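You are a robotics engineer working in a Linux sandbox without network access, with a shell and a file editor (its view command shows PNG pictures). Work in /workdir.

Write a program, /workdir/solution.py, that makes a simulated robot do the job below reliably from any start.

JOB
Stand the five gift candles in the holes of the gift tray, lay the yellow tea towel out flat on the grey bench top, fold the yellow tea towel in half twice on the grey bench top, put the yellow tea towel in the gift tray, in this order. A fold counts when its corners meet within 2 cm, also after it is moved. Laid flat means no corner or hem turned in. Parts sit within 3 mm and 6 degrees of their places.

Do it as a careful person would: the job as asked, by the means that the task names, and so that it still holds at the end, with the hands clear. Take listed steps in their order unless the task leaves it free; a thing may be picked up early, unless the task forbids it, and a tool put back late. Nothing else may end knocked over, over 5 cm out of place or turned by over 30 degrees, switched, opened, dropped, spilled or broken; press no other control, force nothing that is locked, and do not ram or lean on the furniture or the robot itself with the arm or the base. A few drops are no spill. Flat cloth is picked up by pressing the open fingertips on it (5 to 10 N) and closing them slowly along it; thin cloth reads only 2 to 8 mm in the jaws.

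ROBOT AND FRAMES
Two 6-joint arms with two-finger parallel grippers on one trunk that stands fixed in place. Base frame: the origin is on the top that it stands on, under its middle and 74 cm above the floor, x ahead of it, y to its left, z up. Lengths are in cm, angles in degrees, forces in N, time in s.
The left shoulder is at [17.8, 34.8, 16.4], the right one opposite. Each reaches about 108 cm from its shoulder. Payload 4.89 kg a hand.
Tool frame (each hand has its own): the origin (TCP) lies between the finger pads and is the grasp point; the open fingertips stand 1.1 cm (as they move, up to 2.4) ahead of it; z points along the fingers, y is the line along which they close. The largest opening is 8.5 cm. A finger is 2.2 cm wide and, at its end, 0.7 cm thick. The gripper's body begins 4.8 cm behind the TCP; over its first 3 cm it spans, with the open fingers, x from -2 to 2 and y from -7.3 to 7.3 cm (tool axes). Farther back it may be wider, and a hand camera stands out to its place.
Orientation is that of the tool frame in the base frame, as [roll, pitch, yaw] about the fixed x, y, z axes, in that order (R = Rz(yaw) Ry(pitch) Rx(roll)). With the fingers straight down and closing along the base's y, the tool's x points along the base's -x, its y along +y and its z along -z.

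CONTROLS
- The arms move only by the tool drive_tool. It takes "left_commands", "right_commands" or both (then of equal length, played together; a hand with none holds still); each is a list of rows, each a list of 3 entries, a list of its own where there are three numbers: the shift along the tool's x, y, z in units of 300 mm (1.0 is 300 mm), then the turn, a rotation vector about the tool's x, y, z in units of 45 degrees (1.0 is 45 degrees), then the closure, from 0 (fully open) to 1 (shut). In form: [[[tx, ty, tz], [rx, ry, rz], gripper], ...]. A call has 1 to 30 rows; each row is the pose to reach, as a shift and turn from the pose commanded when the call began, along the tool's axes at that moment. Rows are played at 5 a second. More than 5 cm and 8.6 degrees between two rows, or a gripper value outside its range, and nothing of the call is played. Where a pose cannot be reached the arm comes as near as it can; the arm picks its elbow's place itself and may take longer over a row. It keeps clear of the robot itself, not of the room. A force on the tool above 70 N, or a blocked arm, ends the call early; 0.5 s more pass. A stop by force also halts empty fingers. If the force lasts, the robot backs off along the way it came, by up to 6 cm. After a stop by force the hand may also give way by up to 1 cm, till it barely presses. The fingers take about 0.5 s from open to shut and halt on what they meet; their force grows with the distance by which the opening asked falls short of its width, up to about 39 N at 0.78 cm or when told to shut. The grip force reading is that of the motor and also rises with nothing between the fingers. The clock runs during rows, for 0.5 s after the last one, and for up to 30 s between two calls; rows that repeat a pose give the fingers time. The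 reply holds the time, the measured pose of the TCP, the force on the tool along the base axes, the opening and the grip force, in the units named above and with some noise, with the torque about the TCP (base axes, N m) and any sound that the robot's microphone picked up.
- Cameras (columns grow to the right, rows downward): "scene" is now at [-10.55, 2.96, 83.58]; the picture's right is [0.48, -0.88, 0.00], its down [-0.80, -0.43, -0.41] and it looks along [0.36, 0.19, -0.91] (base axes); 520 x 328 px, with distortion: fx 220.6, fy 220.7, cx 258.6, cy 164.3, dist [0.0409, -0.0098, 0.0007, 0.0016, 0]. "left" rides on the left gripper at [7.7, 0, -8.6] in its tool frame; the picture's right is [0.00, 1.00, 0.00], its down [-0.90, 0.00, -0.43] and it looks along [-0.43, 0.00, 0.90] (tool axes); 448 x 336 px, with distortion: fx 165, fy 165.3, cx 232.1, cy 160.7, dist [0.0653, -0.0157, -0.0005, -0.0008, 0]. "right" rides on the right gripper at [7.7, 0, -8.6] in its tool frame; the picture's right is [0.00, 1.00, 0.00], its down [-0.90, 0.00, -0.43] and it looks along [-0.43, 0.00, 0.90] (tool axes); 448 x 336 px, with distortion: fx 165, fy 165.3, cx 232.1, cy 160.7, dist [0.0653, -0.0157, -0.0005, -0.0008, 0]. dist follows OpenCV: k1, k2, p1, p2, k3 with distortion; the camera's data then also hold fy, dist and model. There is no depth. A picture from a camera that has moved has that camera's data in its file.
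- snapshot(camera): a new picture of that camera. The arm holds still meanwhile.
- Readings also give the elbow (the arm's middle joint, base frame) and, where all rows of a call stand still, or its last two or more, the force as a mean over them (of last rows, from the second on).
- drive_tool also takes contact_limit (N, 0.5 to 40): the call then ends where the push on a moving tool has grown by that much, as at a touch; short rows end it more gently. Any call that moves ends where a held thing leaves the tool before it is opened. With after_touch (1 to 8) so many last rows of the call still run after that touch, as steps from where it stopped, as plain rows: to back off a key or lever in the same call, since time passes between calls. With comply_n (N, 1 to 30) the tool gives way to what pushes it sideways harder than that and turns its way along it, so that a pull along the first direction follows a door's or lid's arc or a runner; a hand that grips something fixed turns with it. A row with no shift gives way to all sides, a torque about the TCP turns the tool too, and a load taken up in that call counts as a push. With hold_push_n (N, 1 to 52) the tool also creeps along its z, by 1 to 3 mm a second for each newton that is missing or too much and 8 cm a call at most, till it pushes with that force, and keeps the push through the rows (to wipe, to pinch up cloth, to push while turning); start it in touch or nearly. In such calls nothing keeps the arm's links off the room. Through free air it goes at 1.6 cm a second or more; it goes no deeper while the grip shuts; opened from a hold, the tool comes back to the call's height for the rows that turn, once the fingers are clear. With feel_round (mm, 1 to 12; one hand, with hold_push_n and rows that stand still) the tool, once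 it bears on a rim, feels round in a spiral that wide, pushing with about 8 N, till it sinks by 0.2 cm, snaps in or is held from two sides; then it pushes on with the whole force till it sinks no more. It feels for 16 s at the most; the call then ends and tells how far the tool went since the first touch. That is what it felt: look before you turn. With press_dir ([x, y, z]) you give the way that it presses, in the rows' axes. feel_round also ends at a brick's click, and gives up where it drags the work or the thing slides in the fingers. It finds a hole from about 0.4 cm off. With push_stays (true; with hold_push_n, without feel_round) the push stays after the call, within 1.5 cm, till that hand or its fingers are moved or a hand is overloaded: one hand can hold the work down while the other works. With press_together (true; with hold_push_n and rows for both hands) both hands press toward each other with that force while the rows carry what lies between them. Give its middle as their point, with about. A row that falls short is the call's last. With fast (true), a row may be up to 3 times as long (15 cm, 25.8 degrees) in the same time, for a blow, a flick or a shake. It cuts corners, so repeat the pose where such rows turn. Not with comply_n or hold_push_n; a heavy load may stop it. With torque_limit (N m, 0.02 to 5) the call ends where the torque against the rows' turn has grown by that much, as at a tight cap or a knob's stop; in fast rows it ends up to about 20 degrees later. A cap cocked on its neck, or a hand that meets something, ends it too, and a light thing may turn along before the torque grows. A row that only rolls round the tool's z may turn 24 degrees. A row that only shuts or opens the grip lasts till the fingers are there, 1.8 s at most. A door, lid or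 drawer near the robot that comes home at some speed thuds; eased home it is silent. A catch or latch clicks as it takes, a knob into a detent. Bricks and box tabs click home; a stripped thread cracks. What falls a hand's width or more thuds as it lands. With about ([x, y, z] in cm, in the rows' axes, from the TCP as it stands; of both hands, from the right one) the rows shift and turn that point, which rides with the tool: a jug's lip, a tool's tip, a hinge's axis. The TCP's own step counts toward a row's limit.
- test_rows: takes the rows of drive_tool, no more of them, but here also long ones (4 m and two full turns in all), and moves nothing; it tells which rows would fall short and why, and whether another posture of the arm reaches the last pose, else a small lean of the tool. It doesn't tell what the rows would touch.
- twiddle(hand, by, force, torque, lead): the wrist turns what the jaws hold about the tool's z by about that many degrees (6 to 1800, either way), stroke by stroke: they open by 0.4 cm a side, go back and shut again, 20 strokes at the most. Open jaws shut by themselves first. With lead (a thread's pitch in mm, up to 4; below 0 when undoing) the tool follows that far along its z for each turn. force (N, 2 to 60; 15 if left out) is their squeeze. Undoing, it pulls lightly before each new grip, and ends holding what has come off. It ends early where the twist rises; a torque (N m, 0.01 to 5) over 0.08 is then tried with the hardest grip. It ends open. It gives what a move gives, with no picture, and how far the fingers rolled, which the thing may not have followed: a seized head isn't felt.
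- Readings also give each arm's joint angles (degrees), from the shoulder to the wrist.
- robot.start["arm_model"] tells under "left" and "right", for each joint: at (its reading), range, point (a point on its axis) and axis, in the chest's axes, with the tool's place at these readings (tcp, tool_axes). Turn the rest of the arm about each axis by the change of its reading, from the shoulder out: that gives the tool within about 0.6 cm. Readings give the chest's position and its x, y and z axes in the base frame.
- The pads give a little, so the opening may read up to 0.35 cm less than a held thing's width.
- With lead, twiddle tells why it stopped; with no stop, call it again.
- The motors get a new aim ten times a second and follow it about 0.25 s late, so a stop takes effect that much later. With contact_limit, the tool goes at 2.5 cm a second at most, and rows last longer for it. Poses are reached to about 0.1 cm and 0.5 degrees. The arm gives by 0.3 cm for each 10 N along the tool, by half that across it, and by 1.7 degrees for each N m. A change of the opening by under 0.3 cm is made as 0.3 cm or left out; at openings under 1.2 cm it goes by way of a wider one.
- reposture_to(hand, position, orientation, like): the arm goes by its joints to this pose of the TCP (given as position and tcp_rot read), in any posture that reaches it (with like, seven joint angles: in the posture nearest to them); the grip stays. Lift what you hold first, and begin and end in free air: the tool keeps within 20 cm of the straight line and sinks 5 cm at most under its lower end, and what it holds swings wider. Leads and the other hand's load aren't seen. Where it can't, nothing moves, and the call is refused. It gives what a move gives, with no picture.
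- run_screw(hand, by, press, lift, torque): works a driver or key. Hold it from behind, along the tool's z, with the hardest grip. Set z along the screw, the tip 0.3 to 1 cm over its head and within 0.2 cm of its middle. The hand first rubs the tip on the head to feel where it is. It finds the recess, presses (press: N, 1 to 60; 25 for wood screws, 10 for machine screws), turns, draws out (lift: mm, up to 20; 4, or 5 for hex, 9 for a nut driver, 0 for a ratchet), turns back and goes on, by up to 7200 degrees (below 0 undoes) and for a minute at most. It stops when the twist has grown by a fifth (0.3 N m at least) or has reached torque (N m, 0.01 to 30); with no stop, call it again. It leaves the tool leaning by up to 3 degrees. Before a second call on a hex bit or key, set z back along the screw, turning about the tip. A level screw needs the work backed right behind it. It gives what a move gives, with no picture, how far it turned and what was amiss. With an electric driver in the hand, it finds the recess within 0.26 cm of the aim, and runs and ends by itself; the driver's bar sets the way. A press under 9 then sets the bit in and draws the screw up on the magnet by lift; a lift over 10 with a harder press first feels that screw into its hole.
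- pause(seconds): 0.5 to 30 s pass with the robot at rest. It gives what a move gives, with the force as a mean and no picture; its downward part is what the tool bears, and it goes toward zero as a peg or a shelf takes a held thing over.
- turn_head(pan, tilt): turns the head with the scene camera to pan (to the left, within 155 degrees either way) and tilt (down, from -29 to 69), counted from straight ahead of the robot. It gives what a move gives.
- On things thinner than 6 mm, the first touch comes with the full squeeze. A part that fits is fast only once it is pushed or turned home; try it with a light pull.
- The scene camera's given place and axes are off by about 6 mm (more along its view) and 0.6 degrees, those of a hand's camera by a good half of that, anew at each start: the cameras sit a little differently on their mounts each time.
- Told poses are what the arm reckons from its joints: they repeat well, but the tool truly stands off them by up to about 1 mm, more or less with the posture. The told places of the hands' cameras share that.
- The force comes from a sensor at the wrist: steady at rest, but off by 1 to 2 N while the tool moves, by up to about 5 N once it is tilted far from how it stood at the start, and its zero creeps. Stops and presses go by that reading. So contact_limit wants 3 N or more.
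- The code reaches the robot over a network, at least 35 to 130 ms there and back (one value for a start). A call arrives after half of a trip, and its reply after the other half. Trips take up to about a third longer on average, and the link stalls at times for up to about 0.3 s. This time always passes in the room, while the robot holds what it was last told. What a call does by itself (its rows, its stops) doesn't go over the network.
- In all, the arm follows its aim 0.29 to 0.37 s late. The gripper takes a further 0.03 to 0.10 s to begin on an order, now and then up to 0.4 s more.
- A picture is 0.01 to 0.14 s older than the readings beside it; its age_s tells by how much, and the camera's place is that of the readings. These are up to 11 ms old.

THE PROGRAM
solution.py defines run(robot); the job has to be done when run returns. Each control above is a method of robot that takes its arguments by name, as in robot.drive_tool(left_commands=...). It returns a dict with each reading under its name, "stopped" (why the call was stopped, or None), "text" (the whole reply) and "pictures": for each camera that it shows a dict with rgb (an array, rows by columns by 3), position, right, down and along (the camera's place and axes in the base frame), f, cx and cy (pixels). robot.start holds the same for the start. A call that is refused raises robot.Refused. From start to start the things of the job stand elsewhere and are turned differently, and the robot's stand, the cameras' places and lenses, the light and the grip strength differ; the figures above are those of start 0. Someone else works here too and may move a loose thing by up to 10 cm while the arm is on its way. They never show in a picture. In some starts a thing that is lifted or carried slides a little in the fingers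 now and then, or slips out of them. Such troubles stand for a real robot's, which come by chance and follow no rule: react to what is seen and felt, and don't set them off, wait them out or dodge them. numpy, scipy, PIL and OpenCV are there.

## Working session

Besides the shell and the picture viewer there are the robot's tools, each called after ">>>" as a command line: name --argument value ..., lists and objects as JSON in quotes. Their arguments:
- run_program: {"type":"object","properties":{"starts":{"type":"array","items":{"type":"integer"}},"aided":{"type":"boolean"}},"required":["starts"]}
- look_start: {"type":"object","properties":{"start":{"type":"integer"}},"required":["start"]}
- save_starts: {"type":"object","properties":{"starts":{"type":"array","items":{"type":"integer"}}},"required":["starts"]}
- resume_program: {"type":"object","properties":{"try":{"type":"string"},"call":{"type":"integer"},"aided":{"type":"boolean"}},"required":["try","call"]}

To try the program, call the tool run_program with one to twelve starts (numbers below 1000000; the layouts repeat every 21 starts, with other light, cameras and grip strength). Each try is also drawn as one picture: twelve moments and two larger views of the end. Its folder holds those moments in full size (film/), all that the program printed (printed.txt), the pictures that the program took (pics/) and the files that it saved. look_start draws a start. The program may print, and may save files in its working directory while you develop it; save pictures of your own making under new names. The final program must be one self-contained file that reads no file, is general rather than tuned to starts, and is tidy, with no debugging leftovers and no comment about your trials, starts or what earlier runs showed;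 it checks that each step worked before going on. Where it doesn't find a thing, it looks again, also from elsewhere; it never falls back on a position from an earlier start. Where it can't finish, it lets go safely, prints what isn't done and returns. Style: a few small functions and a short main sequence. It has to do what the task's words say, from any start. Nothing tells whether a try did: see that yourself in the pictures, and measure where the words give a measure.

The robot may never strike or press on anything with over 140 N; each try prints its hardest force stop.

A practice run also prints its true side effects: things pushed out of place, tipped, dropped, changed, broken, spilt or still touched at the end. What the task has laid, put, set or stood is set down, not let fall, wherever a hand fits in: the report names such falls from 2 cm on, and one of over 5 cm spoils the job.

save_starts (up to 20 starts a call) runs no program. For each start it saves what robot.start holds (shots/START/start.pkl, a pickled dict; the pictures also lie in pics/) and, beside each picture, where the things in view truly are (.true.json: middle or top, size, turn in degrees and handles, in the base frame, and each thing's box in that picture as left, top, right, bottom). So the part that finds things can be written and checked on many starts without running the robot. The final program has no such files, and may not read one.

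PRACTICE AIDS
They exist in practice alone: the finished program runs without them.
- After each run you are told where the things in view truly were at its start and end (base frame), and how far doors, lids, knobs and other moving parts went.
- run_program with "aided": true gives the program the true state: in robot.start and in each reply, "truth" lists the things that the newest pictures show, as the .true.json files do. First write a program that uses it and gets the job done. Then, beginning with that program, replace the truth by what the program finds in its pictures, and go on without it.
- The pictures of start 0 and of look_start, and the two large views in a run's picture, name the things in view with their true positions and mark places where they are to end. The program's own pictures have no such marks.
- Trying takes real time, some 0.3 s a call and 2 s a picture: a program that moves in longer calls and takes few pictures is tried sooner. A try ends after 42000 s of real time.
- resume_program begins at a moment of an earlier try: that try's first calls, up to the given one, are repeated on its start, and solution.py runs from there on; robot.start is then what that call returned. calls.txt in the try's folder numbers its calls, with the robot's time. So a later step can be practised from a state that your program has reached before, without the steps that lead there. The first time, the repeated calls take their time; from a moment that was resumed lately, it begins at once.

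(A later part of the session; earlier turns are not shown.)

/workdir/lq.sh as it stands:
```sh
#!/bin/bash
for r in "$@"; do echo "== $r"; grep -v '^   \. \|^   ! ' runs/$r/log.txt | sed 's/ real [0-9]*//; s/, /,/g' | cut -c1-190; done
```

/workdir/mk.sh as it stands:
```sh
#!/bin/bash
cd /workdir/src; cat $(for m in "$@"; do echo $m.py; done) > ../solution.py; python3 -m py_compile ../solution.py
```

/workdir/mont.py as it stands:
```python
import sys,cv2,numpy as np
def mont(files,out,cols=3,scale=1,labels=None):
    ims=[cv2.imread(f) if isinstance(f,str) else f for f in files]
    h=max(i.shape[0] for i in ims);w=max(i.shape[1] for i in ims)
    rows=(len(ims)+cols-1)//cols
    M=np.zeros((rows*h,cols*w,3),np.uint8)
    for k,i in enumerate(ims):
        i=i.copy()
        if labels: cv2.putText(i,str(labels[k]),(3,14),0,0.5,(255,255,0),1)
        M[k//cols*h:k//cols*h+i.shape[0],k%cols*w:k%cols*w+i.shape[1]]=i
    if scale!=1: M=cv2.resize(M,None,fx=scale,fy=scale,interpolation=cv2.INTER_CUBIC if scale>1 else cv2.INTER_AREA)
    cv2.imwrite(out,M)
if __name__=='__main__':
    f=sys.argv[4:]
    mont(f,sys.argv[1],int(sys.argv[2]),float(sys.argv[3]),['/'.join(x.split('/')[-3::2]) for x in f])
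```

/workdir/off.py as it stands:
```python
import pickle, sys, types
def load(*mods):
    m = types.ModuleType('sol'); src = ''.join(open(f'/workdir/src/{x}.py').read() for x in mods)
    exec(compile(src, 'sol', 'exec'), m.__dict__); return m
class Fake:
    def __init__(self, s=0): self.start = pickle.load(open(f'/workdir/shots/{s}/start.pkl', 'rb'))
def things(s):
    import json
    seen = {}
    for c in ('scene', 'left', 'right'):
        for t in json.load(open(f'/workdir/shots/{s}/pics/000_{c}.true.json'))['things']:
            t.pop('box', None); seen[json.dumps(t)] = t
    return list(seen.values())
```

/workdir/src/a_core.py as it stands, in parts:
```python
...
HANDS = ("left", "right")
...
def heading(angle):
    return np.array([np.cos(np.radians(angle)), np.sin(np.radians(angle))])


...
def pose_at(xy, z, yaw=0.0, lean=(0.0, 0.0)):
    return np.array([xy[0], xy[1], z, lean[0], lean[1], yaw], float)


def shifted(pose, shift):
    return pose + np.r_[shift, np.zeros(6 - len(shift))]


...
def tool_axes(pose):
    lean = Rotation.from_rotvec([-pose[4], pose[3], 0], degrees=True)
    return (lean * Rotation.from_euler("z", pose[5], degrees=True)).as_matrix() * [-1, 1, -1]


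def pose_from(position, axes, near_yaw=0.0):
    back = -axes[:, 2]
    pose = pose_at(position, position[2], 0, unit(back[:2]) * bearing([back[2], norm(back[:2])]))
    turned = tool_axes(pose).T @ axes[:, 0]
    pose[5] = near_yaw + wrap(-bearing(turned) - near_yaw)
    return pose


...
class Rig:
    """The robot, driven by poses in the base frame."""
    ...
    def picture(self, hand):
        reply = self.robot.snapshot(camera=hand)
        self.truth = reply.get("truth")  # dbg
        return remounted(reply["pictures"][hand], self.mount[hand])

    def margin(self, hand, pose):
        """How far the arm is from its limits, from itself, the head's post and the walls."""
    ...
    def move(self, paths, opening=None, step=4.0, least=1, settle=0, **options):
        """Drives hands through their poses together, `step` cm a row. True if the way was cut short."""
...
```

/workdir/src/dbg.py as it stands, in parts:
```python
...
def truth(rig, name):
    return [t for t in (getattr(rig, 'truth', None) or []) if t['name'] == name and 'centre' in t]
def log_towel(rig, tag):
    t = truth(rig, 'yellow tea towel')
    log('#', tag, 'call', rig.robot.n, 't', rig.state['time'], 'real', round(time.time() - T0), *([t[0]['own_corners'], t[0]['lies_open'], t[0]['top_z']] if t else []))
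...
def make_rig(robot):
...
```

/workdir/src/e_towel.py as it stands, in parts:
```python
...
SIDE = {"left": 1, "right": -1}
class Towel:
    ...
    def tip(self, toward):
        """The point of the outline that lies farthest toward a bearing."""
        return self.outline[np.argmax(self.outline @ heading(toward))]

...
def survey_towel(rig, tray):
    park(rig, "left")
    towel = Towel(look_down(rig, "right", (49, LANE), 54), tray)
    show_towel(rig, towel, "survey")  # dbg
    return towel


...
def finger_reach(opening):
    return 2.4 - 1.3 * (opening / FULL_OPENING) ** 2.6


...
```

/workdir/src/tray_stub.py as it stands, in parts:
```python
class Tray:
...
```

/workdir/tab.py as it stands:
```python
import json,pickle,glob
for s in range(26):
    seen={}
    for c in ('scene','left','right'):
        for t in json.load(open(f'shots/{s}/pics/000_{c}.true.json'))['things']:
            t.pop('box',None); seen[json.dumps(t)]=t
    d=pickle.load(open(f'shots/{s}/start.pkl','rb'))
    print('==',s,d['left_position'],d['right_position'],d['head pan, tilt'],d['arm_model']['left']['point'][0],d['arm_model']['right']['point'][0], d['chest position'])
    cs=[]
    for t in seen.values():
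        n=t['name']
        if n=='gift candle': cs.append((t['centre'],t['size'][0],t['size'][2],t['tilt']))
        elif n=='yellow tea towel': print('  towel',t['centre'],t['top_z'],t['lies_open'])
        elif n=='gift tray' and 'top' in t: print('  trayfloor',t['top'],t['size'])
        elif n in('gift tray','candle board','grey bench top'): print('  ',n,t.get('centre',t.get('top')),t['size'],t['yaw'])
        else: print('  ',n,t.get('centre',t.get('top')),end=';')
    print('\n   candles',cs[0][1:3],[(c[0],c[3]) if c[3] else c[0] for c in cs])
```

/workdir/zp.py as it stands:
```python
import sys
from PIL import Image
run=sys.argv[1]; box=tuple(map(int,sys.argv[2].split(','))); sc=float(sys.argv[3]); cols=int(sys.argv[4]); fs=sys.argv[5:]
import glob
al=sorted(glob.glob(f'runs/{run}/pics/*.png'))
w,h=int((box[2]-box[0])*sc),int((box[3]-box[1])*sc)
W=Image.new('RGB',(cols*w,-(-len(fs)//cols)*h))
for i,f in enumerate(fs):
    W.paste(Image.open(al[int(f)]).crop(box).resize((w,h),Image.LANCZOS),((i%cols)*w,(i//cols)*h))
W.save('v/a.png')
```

View /workdir/v/a.png

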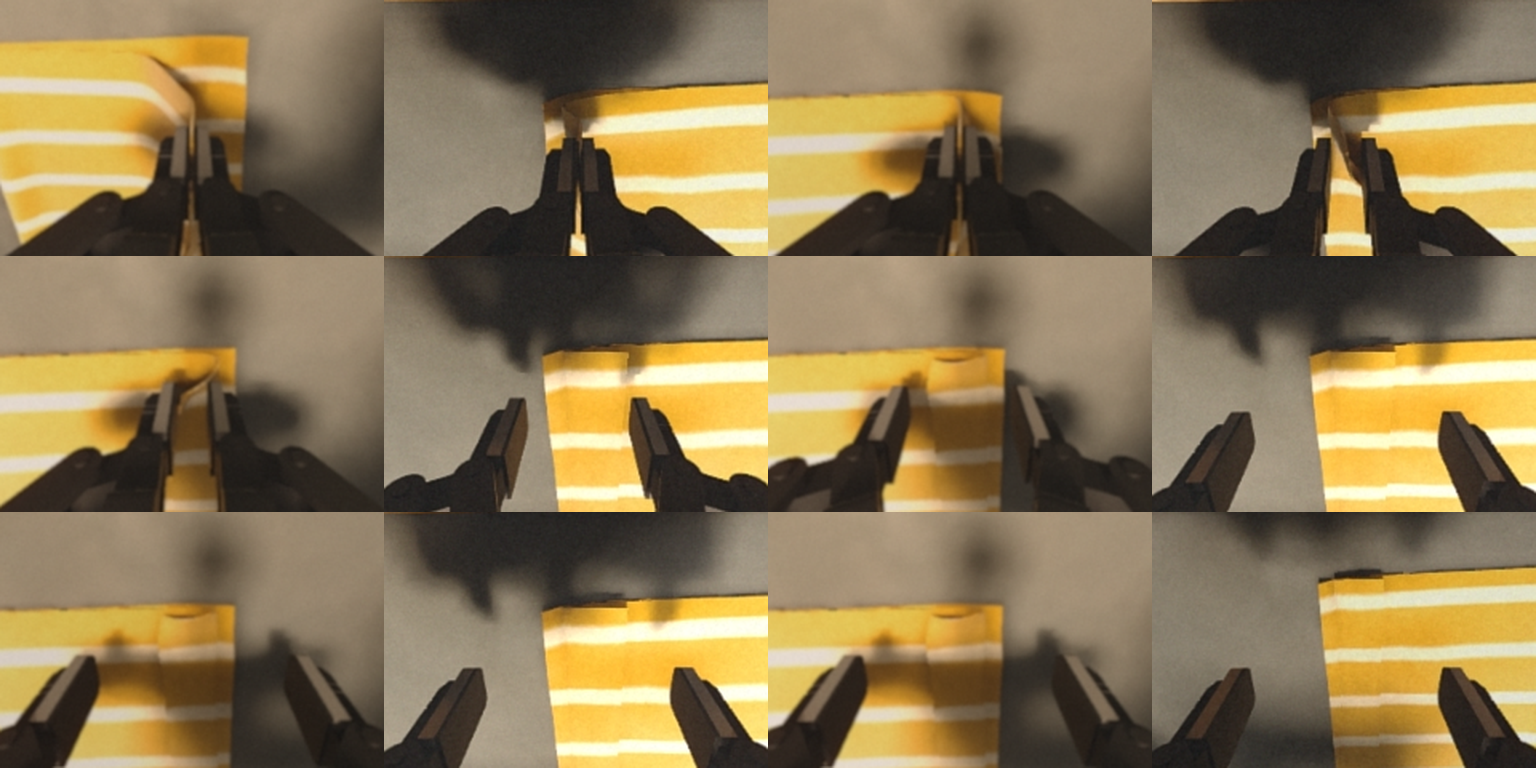

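```bash
cd /workdir && cat > /tmp/t.py <<'EOF'
import sys; sys.path.insert(0,'/workdir'); sys.path.insert(0,'/workdir/src')
import off, numpy as np
globals().update(vars(off.load('a_core','dbg','b_vision','tray_stub','e_towel')))
rig=Rig(off.Fake(4))
def hp(hand,tip,pitch,side,yaw=None):
    yaw=-90*SIDE[hand] if yaw is None else yaw
    ax=(Rotation.from_euler('y',pitch,degrees=True)*Rotation.from_euler('x',-side,degrees=True)).as_matrix()@tool_axes(pose_at((0,0),0,yaw))
    return pose_from(np.array(tip)-2.4*ax[:,2],ax,yaw)
for hand,y in (('right',-32),('right',-22),('left',-1)):
  for pitch in (-30,-45,-60):
    print(hand,y,'pitch',pitch)
    for side in (0,15,30,45):
        print('  side',side,[ (x,round(float(rig.margin(hand,hp(hand,(x,y,2),pitch,side))))) for x in (20,24,28,32,36,40)])
print('hang', [(x,p,round(float(rig.margin('right',hp('right',(x,-32,48),p,0))))) for x in (8,12,16,20) for p in (30,50,70)])
print('hangL', [(x,p,round(float(rig.margin('left',hp('left',(x,-1,48),p,0))))) for x in (8,12,16,20) for p in (30,50,70)])
EOF
python3 /tmp/t.py
```

```text
right -32 pitch -30
  side 0 [(20, -25), (24, -24), (28, -22), (32, -10), (36, -7), (40, -3)]
  side 15 [(20, -9), (24, -9), (28, -8), (32, -6), (36, -2), (40, 1)]
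  side 30 [(20, -2), (24, -2), (28, -1), (32, 0), (36, 3), (40, 6)]
  side 45 [(20, 3), (24, 4), (28, 5), (32, 6), (36, 8), (40, 9)]
right -32 pitch -45
  side 0 [(20, -24), (24, -25), (28, -25), (32, -23), (36, -20), (40, -8)]
  side 15 [(20, -12), (24, -12), (28, -10), (32, -8), (36, -5), (40, -2)]
  side 30 [(20, -4), (24, -5), (28, -4), (32, -2), (36, 1), (40, 4)]
  side 45 [(20, 2), (24, 3), (28, 3), (32, 4), (36, 5), (40, 5)]
right -32 pitch -60
  side 0 [(20, -22), (24, -24), (28, -25), (32, -25), (36, -23), (40, -20)]
  side 15 [(20, -10), (24, -7), (28, -5), (32, -3), (36, -2), (40, -4)]
  side 30 [(20, -3), (24, -5), (28, -3), (32, 0), (36, 3), (40, 5)]
  side 45 [(20, 1), (24, 3), (28, 2), (32, 1), (36, 1), (40, 1)]
right -22 pitch -30
  side 0 [(20, -7), (24, -6), (28, -5), (32, -3), (36, 0), (40, 3)]
  side 15 [(20, 1), (24, 1), (28, 2), (32, 4), (36, 5), (40, 8)]
  side 30 [(20, 3), (24, 6), (28, 8), (32, 9), (36, 11), (40, 12)]
  side 45 [(20, 1), (24, 5), (28, 7), (32, 9), (36, 10), (40, 10)]
right -22 pitch -45
  side 0 [(20, -7), (24, -7), (28, -7), (32, -5), (36, -3), (40, 1)]
  side 15 [(20, 0), (24, 0), (28, 0), (32, 2), (36, 3), (40, 6)]
  side 30 [(20, 0), (24, 2), (28, 5), (32, 7), (36, 9), (40, 9)]
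  side 45 [(20, -2), (24, 2), (28, 5), (32, 7), (36, 6), (40, 5)]
right -22 pitch -60
  side 0 [(20, -5), (24, -3), (28, -2), (32, -1), (36, -3), (40, -1)]
  side 15 [(20, 1), (24, 0), (28, 1), (32, 3), (36, 5), (40, 7)]
  side 30 [(20, -1), (24, 0), (28, 2), (32, 3), (36, 3), (40, 4)]
  side 45 [(20, -5), (24, -1), (28, 3), (32, 3), (36, 2), (40, 2)]
left -1 pitch -30
  side 0 [(20, -3), (24, 1), (28, 3), (32, 5), (36, 8), (40, 11)]
  side 15 [(20, 0), (24, 3), (28, 7), (32, 8), (36, 11), (40, 13)]
  side 30 [(20, 5), (24, 6), (28, 7), (32, 8), (36, 10), (40, 12)]
  side 45 [(20, 2), (24, 3), (28, 5), (32, 6), (36, 8), (40, 11)]
left -1 pitch -45
  side 0 [(20, -8), (24, -4), (28, 0), (32, 2), (36, 4), (40, 7)]
  side 15 [(20, -3), (24, -1), (28, 2), (32, 5), (36, 8), (40, 10)]
  side 30 [(20, 3), (24, 5), (28, 7), (32, 9), (36, 10), (40, 12)]
  side 45 [(20, 1), (24, 1), (28, 3), (32, 4), (36, 7), (40, 9)]
left -1 pitch -60
  side 0 [(20, -6), (24, -8), (28, -5), (32, -1), (36, 1), (40, 4)]
  side 15 [(20, -3), (24, -3), (28, -1), (32, 2), (36, 5), (40, 7)]
  side 30 [(20, 2), (24, 3), (28, 5), (32, 7), (36, 8), (40, 10)]
  side 45 [(20, 2), (24, 2), (28, 2), (32, 3), (36, 5), (40, 7)]
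hang [(8, 30, -3), (8, 50, 2), (8, 70, 5), (12, 30, 0), (12, 50, 5), (12, 70, 6), (16, 30, 3), (16, 50, 9), (16, 70, 7), (20, 30, 6), (20, 50, 12), (20, 70, 8)]
hangL [(8, 30, 1), (8, 50, 2), (8, 70, 2), (12, 30, 5), (12, 50, 6), (12, 70, 6), (16, 30, 9), (16, 50, 10), (16, 70, 10), (20, 30, 9), (20, 50, 8), (20, 70, 8)]
```

```bash
cd /workdir && cat > src/x5.py <<'EOF'
def snap(rig, tag):
    rig.picture('left'); rig.picture('right'); log_towel(rig, tag)
def hem_pose(hand, tip, pitch, opening=0):
    pose = pose_at(tip, tip[2], -90 * SIDE[hand], (pitch, 0))
    _, across, along = tool_axes(pose).T
    return shifted(pose, -SIDE[hand] * opening / 2 * across - finger_reach(opening) * along)
def run(robot):
    rig = make_rig(robot); tray = Tray((29.7, 19.4), 92)
    ys = {h: rig.pose(h)[1] for h in HANDS}
    def go(*steps, opening=0, step=1.5, xs={}):
        rig.move({h: [hem_pose(h, (x + xs.get(h, 0), ys[h], z), p, opening) for x, z, p in steps] for h in HANDS}, opening, step=step, least=3)
        snap(rig, str(np.round(steps[-1], 1).tolist()))
    go((55, 10, 35), (48, 30, 10), (52, 50, 0), step=2.5)
    go((55, 49, 0), (53, 47.3, 0), (46, 42, 0), step=1.2)
    go((26, 22, 15), step=1.2)
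    c = np.array(truth(rig, 'yellow tea towel')[0]['own_corners'])
    xs = {'right': c[0, 0] - 24.65, 'left': c[1, 0] - 24.65}
    ys = {'right': c[0, 1] + 1.3, 'left': c[1, 1] - 1.8}
    R = 22.3
    go(*[(R * heading(a)[0], R * heading(a)[1] + 0.2, p) for a, p in ((80, 15), (60, 25), (42, 38), (25, 50))], xs=xs)
    go((22.7, 1.2, 50), xs=xs, step=1)
    go((22.7, 1.2, 50), xs=xs, opening=3)
    go((27, 1.2, 50), xs=xs, opening=3, step=1)
    go((28, 8, 30), xs=xs, opening=3)
    survey_towel(rig, tray)
EOF
./mk.sh a_core dbg b_vision tray_stub e_towel x5
```

```text
(no output)
```

>>> resume_program --try "018_start4" --call 95 --aided true

```text
start 4: the program ran to its end; ended at 236 s after 27 calls; force stops 0; side effects: none; picture: runs/020_start4/film.png
truly, at the start (base frame, cm): gift tray middle [29.8, 16.3, 1.5], turned 108.0 degrees; gift candle middle [51.3, 45.2, 3.5], turned 55.0 degrees; gift candle middle [42.9, 42.2, 3.5], turned -175.0 degrees; gift candle middle [36.4, 41.1, 3.5], turned -144.0 degrees; gift candle middle [29.9, 46.4, 3.5], turned 134.0 degrees; gift candle middle [22.0, 44.2, 3.5], turned 89.0 degrees; yellow tea towel middle [30.9, -11.1, 2.0], its own corners [[19.2, -15.7, 0.1], [25.7, -9.3, 0.1], [27.1, -4.6, 0.1], [49.3, -16.7, 0.1]], 25% lying open; grey bench top top [15.7, -10.4, 0.0], turned -90.0 degrees; gift tray top [30.7, 13.6, 0.5], turned 108.0 degrees; tealight pack middle [49.2, -46.8, 1.0], turned 93.0 degrees; birthday candle pack middle [41.4, -46.8, 0.9], turned 93.0 degrees; matchbox middle [33.8, -46.8, 0.8], turned 93.0 degrees; candle board middle [35.6, 43.9, 0.5], turned 89.0 degrees
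truly, at the end (base frame, cm): gift tray middle [29.7, 19.4, 1.5], turned 92.0 degrees; gift candle middle [51.3, 45.2, 3.5], turned 55.0 degrees; gift candle middle [42.9, 42.2, 3.5], turned -175.0 degrees; gift candle middle [36.4, 41.1, 3.5], turned -144.0 degrees; gift candle middle [29.9, 46.4, 3.5], turned 134.0 degrees; gift candle middle [22.0, 44.2, 3.5], turned 89.0 degrees; yellow tea towel middle [47.8, -17.0, -0.2], its own corners [[57.1, -34.0, -3.4], [56.2, 0.3, -3.1], [58.2, 0.1, -2.8], [58.2, -33.9, -2.3]], 47% lying open; grey bench top top [15.7, -10.4, 0.0], turned -90.0 degrees; gift tray top [29.7, 16.6, 0.5], turned 92.0 degrees; candle board middle [35.6, 43.9, 0.5], turned 89.0 degrees
truly, parts that move: green mailer right inner wall turns from 90 (shut) to 0 (open) degrees: 0 at the start, 0 to 0 on the way, 0 at the end; green mailer right wall top turns from 90 (shut) to 0 (open) degrees: 0 at the start, 0 to 0 on the way, 0 at the end; green mailer right front ear turns from 90 (shut) to 0 (open) degrees: -0 at the start, -0 to -0 on the way, -0 at the end; green mailer right outer wall turns from 90 (shut) to 0 (open) degrees: -0 at the start, -0 to -0 on the way, -0 at the end; green mailer right back ear turns from 90 (shut) to 0 (open) degrees: 0 at the start, 0 to 0 on the way, 0 at the end; green mailer right lid wing turns from 90 (shut) to 0 (open) degrees: 0 at the start, 0 to 0 on the way, 0 at the end
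```

```bash
cd /workdir && ./lq.sh 020_start4; python3 zp.py 020_start4 0,0,448,270 0.85 4 3 4 5 6 7 8 9 10 11 12 13 14 15 16 17
```

```text
== 020_start4
# [52,50,0] call 3 t 204.7 [[48.7,-34.0,2.2],[48.1,0.0,2.2],[51.9,0.9,51.4],[51.7,-33.0,51.6]] 0.08 51.6
# [46,42,0] call 6 t 208.6 [[56.1,-34.0,-3.7],[55.8,0.2,-3.5],[46.0,1.1,43.6],[46.0,-33.1,43.9]] 0.25 43.9
   !! margin right -0.6 [ 27.43 -31.96  25.15  14.37   0.    89.99]
# [26,22,15] call 9 t 214.4 [[57.0,-34.0,-3.2],[56.4,0.2,-3.2],[26.4,1.0,23.7],[26.4,-33.1,24.0]] 0.65 24.0
# [20.2,9.6,50.0] call 12 t 220.2 [[57.0,-34.0,-3.4],[56.3,0.2,-3.1],[53.3,0.4,10.6],[54.1,-33.7,10.8]] 0.45 10.8
# [22.7,1.2,50.0] call 15 t 223.1 [[57.4,-34.0,-3.1],[56.3,0.2,-3.1],[55.8,0.4,2.3],[56.7,-33.8,2.6]] 0.45 2.9
# [22.7,1.2,50.0] call 18 t 224.7 [[57.2,-34.0,-3.3],[56.3,0.2,-3.1],[55.4,-0.1,3.5],[56.2,-33.6,2.3]] 0.45 3.5
# [27.0,1.2,50.0] call 21 t 226.7 [[57.2,-34.0,-3.3],[56.4,0.2,-3.0],[59.8,-1.3,2.8],[59.4,-32.3,1.7]] 0.48 2.8
# [28,8,30] call 24 t 228.8 [[57.1,-34.0,-3.4],[56.3,0.3,-3.1],[58.2,0.1,-2.8],[58.2,-33.9,-2.3]] 0.47 0.9
# survey call 27 t 236.2 [[57.1,-34.0,-3.4],[56.2,0.3,-3.1],[58.2,0.1,-2.8],[58.2,-33.9,-2.3]] 0.47 0.9
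  area 753
```

View /workdir/v/a.png

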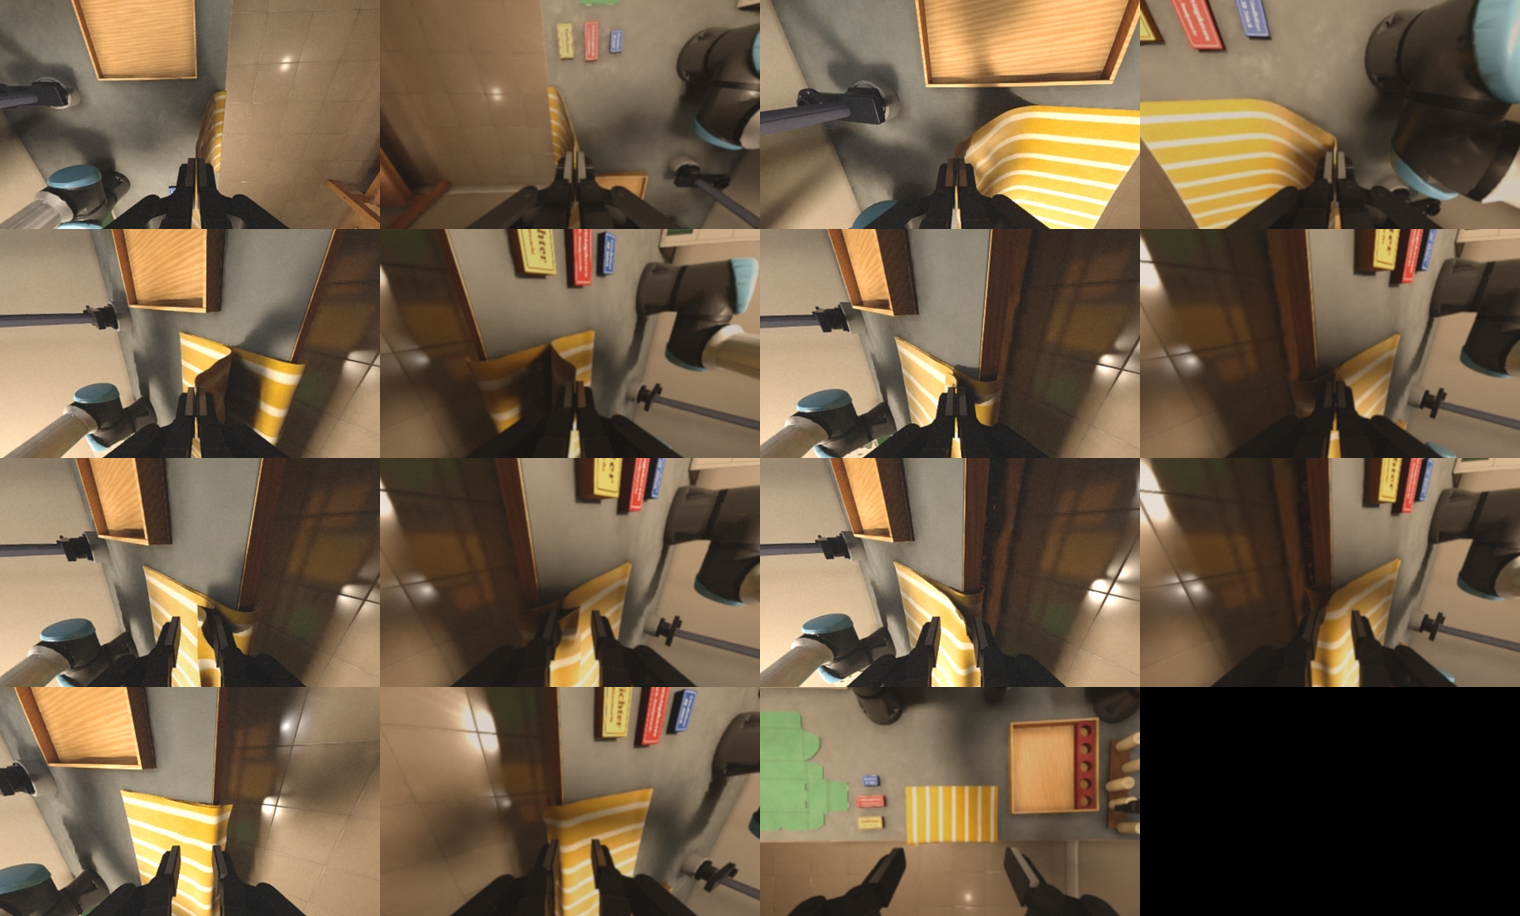

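```bash
cd /workdir && cat src/e5.py | head -60; cat src/x2.py; cat sv.py; python3 tab.py | cut -c1-220 | head -30
```

```text
def slide_tray(rig, tray, goal):
    ways = []
    for x, y, turn in ((-14.7, 0, 90), (-1, 15.7, 0), (-1, -15.7, 0)):
        yaw = wrap(tray.yaw + turn, 180)
        ways.append([pose_at(t.points([x, y, 0]), 3.4, yaw + wrap(t.yaw - tray.yaw)) for t in (tray, goal)])
    start, end = max(ways, key=lambda way: min(min(rig.margin('left', at_height(p, z)) for p in way for z in (3.4, 10)), 1) * 20 + way[0][1])
    rig.move({'left': [rig.stance('left', at_height(start, 12)), start]}, 3.0)
    rig.grip(['left'], 0)
    rig.move({'left': end}, step=0.8, least=int(abs(end - start)[5] / 3) + 1)
    log('torque', rig.state['left_torque'])
    let_go(rig, 'left')
def true_tray(rig):
    t = truth(rig, 'gift tray')[0]; log('tray', t['centre'], t['yaw']); return Tray(t['centre'], t['yaw'])
def run(robot):
    rig = make_rig(robot); tray = true_tray(rig)
    k = {99: 0, 108: 1, 10: 2, 89: 3, -86: 4, 101: 5}[round(tray.yaw)]
    V.update(dir=(0, 45)[k % 2], rel=list('ABCABCABCABC'[k // 2:])); log(V)
    rig.robot.turn_head(pan=-15, tilt=52)
    try:
        park(rig, 'right'); park(rig, 'left')
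        yaw = round(tray.yaw / 90) * 90
        goal = Tray((tray.middle[0], 20 if yaw % 180 else 21), yaw); log('goal', goal.middle, yaw)
        slide_tray(rig, tray, goal)
        look_down(rig, 'left', (40, 20), 40); tray = true_tray(rig)
        spread_towel(rig, tray)
    except Failed as e:
        log('FAILED', e)
def corners_now(rig, hand):
    rig.picture(hand); return np.array(truth(rig, 'yellow tea towel')[0]['own_corners'])
def run(robot):
    rig = make_rig(robot); tray = Tray((29.7, 19.4), 92)
    for mode in ('hem', 'side', 'diag', 'hem', 'side'):
      try:
        C = corners_now(rig, 'right'); log('=====', mode)
        far = np.argsort(-C[:, 0])[:2]; far = far[np.argsort(-C[far, 1])]
        for k, hand in enumerate(HANDS):
            c = C[far[k], :2]; side = unit((C[far[1 - k]] - C[far[k]])[:2]); back = np.array([side[1], -side[0]]); back *= -np.sign(back[0])
            if mode == 'hem': pinch_edge(rig, hand, c + 1.3 * side, back)
            if mode == 'side': pinch_edge(rig, hand, c + 0.5 * back, side, 45)
            if mode == 'diag': pinch_edge(rig, hand, c, unit(side + back), 0, 4.3)
        lay_out(rig)
        def go(dx, dy, z): return {h: rig.stance(h, at_height(shifted(rig.pose(h), (dx, dy * OUTWARD[h])), z)) for h in HANDS}
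        if mode == 'side':
            rig.move(go(0, 1.5, 2.95), 3.6, least=4); rig.move(go(-1.5, 2.5, 2.85), step=0.7)
        else:
            rig.move(go(-0.75, 0, 2.85), 1.5, least=3); rig.move(go(-3.5, 0, 2.85), step=0.7)
        rig.move(go(0, 0, 11))
      except Failed as e:
        log('FAILED', e); let_go(rig, *HANDS)
      towel = survey_towel(rig, tray)
      pull_in(rig, towel)
      survey_towel(rig, tray)
import sys,glob
from mont import mont
f=[x for r in sys.argv[3:] for x in sorted(glob.glob(f'runs/{r}' if r.endswith('png') else f'runs/{r}/d0*.png'))]
mont(f,'v/a.png',int(sys.argv[1]),float(sys.argv[2]),[x.split('start')[1][:-4] for x in f])
== 0 [37.63, 68.24, 25.57] [53.1, -30.46, 35.52] [28.4, 65.8] [6.0, 42.0, 0.0] [6.0, -42.0, 0.0] [-0.0, -0.0, 16.4]
   gift tray [33.3, 18.9, 1.5] [30.0, 32.0, 3.0] 99.0
  towel [34.6, -14.5, 1.9] 6.2 0.22
   grey bench top [15.7, -10.4, 0.0] [187.3, 78.6] -90.0
  trayfloor [33.8, 16.0, 0.5] [23.0, 30.8]
   green t-shirt [15.7, 69.3, 3.6];   candle board [32.7, 46.9, 0.5] [6.6, 32.0, 0.9] 89.0
   tealight pack [49.2, -46.8, 1.0];   birthday candle pack [41.4, -46.8, 0.9];   matchbox [33.8, -46.8, 0.8];
   candles (3.8, 5.2) [[47.7, 43.4, 3.5], [39.5, 46.7, 3.5], [18.2, 48.7, 3.5], [29.9, 45.8, 3.5], [20.6, 40.1, 2.6]]
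== 1 [28.87, 75.52, 30.18] [47.39, -3.35, 34.75] [38.1, 64.6] [6.0, 42.0, 0.0] [6.0, -42.0, 0.0] [-0.02, 0.01, 16.4]
   gift tray [35.3, 21.2, 1.5] [30.0, 32.0, 3.0] -86.0
  towel [39.0, -8.9, 2.1] 7.4 0.24
   grey bench top [15.7, -10.4, 0.0] [187.3, 78.6] -90.0
  trayfloor [35.1, 24.1, 0.5] [23.0, 30.8]
   green t-shirt [15.7, 69.3, 3.6];   candle board [36.4, 46.8, 0.5] [6.6, 32.0, 0.9] 97.0

   candles (3.8, 5.2) [[49.9, 48.5, 3.5], [43.1, 47.7, 3.5], [36.4, 46.8, 3.5], [29.6, 46.0, 3.5], [23.9, 46.5, 3.5]]
== 2 [28.53, 74.9, 24.2] [55.58, -7.6, 25.65] [37.1, 64.8] [6.0, 42.0, 0.0] [6.0, -42.0, 0.0] [-0.0, -0.01, 16.41]
   gift tray [30.7, 19.1, 1.5] [30.0, 32.0, 3.0] -105.0
  towel [41.7, -6.7, 2.3] 7.7 0.22
   grey bench top [15.7, -10.4, 0.0] [187.3, 78.6] -90.0
  trayfloor [31.5, 21.9, 0.5] [23.0, 30.8]
   green t-shirt [15.7, 69.3, 3.6];   candle board [37.3, 45.1, 0.5] [6.6, 32.0, 0.9] 90.0

   candles (3.8, 5.2) [[50.9, 45.2, 3.5], [44.1, 45.1, 3.5], [37.3, 45.1, 3.5], ([30.1, 53.2, 1.9], 90), [23.7, 45.0, 3.5]]
== 3 [58.32, 16.14, 28.25] [63.23, -35.0, 26.32] [30.2, 65.8] [6.0, 42.0, 0.0] [6.0, -42.0, 0.0] [0.01, 0.0, 16.41]
   gift tray [29.6, 10.3, 1.5] [30.0, 32.0, 3.0] 60.0
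  towel [35.5, -19.3, 2.1] 6.2 0.24
   grey bench top [15.7, -10.4, 0.0] [187.3, 78.6] -90.0
  trayfloor [28.2, 7.7, 0.5] [23.0, 30.8]
   tealight pack [49.2, -46.8, 1.0];   birthday candle pack [41.4, -46.8, 0.9];   matchbox [33.8, -46.8, 0.8];   green mailer right inner wall [39.5, -58.6, 0.2];   green mailer right front ear [48.6, -66.7, 0.2];   gree
```

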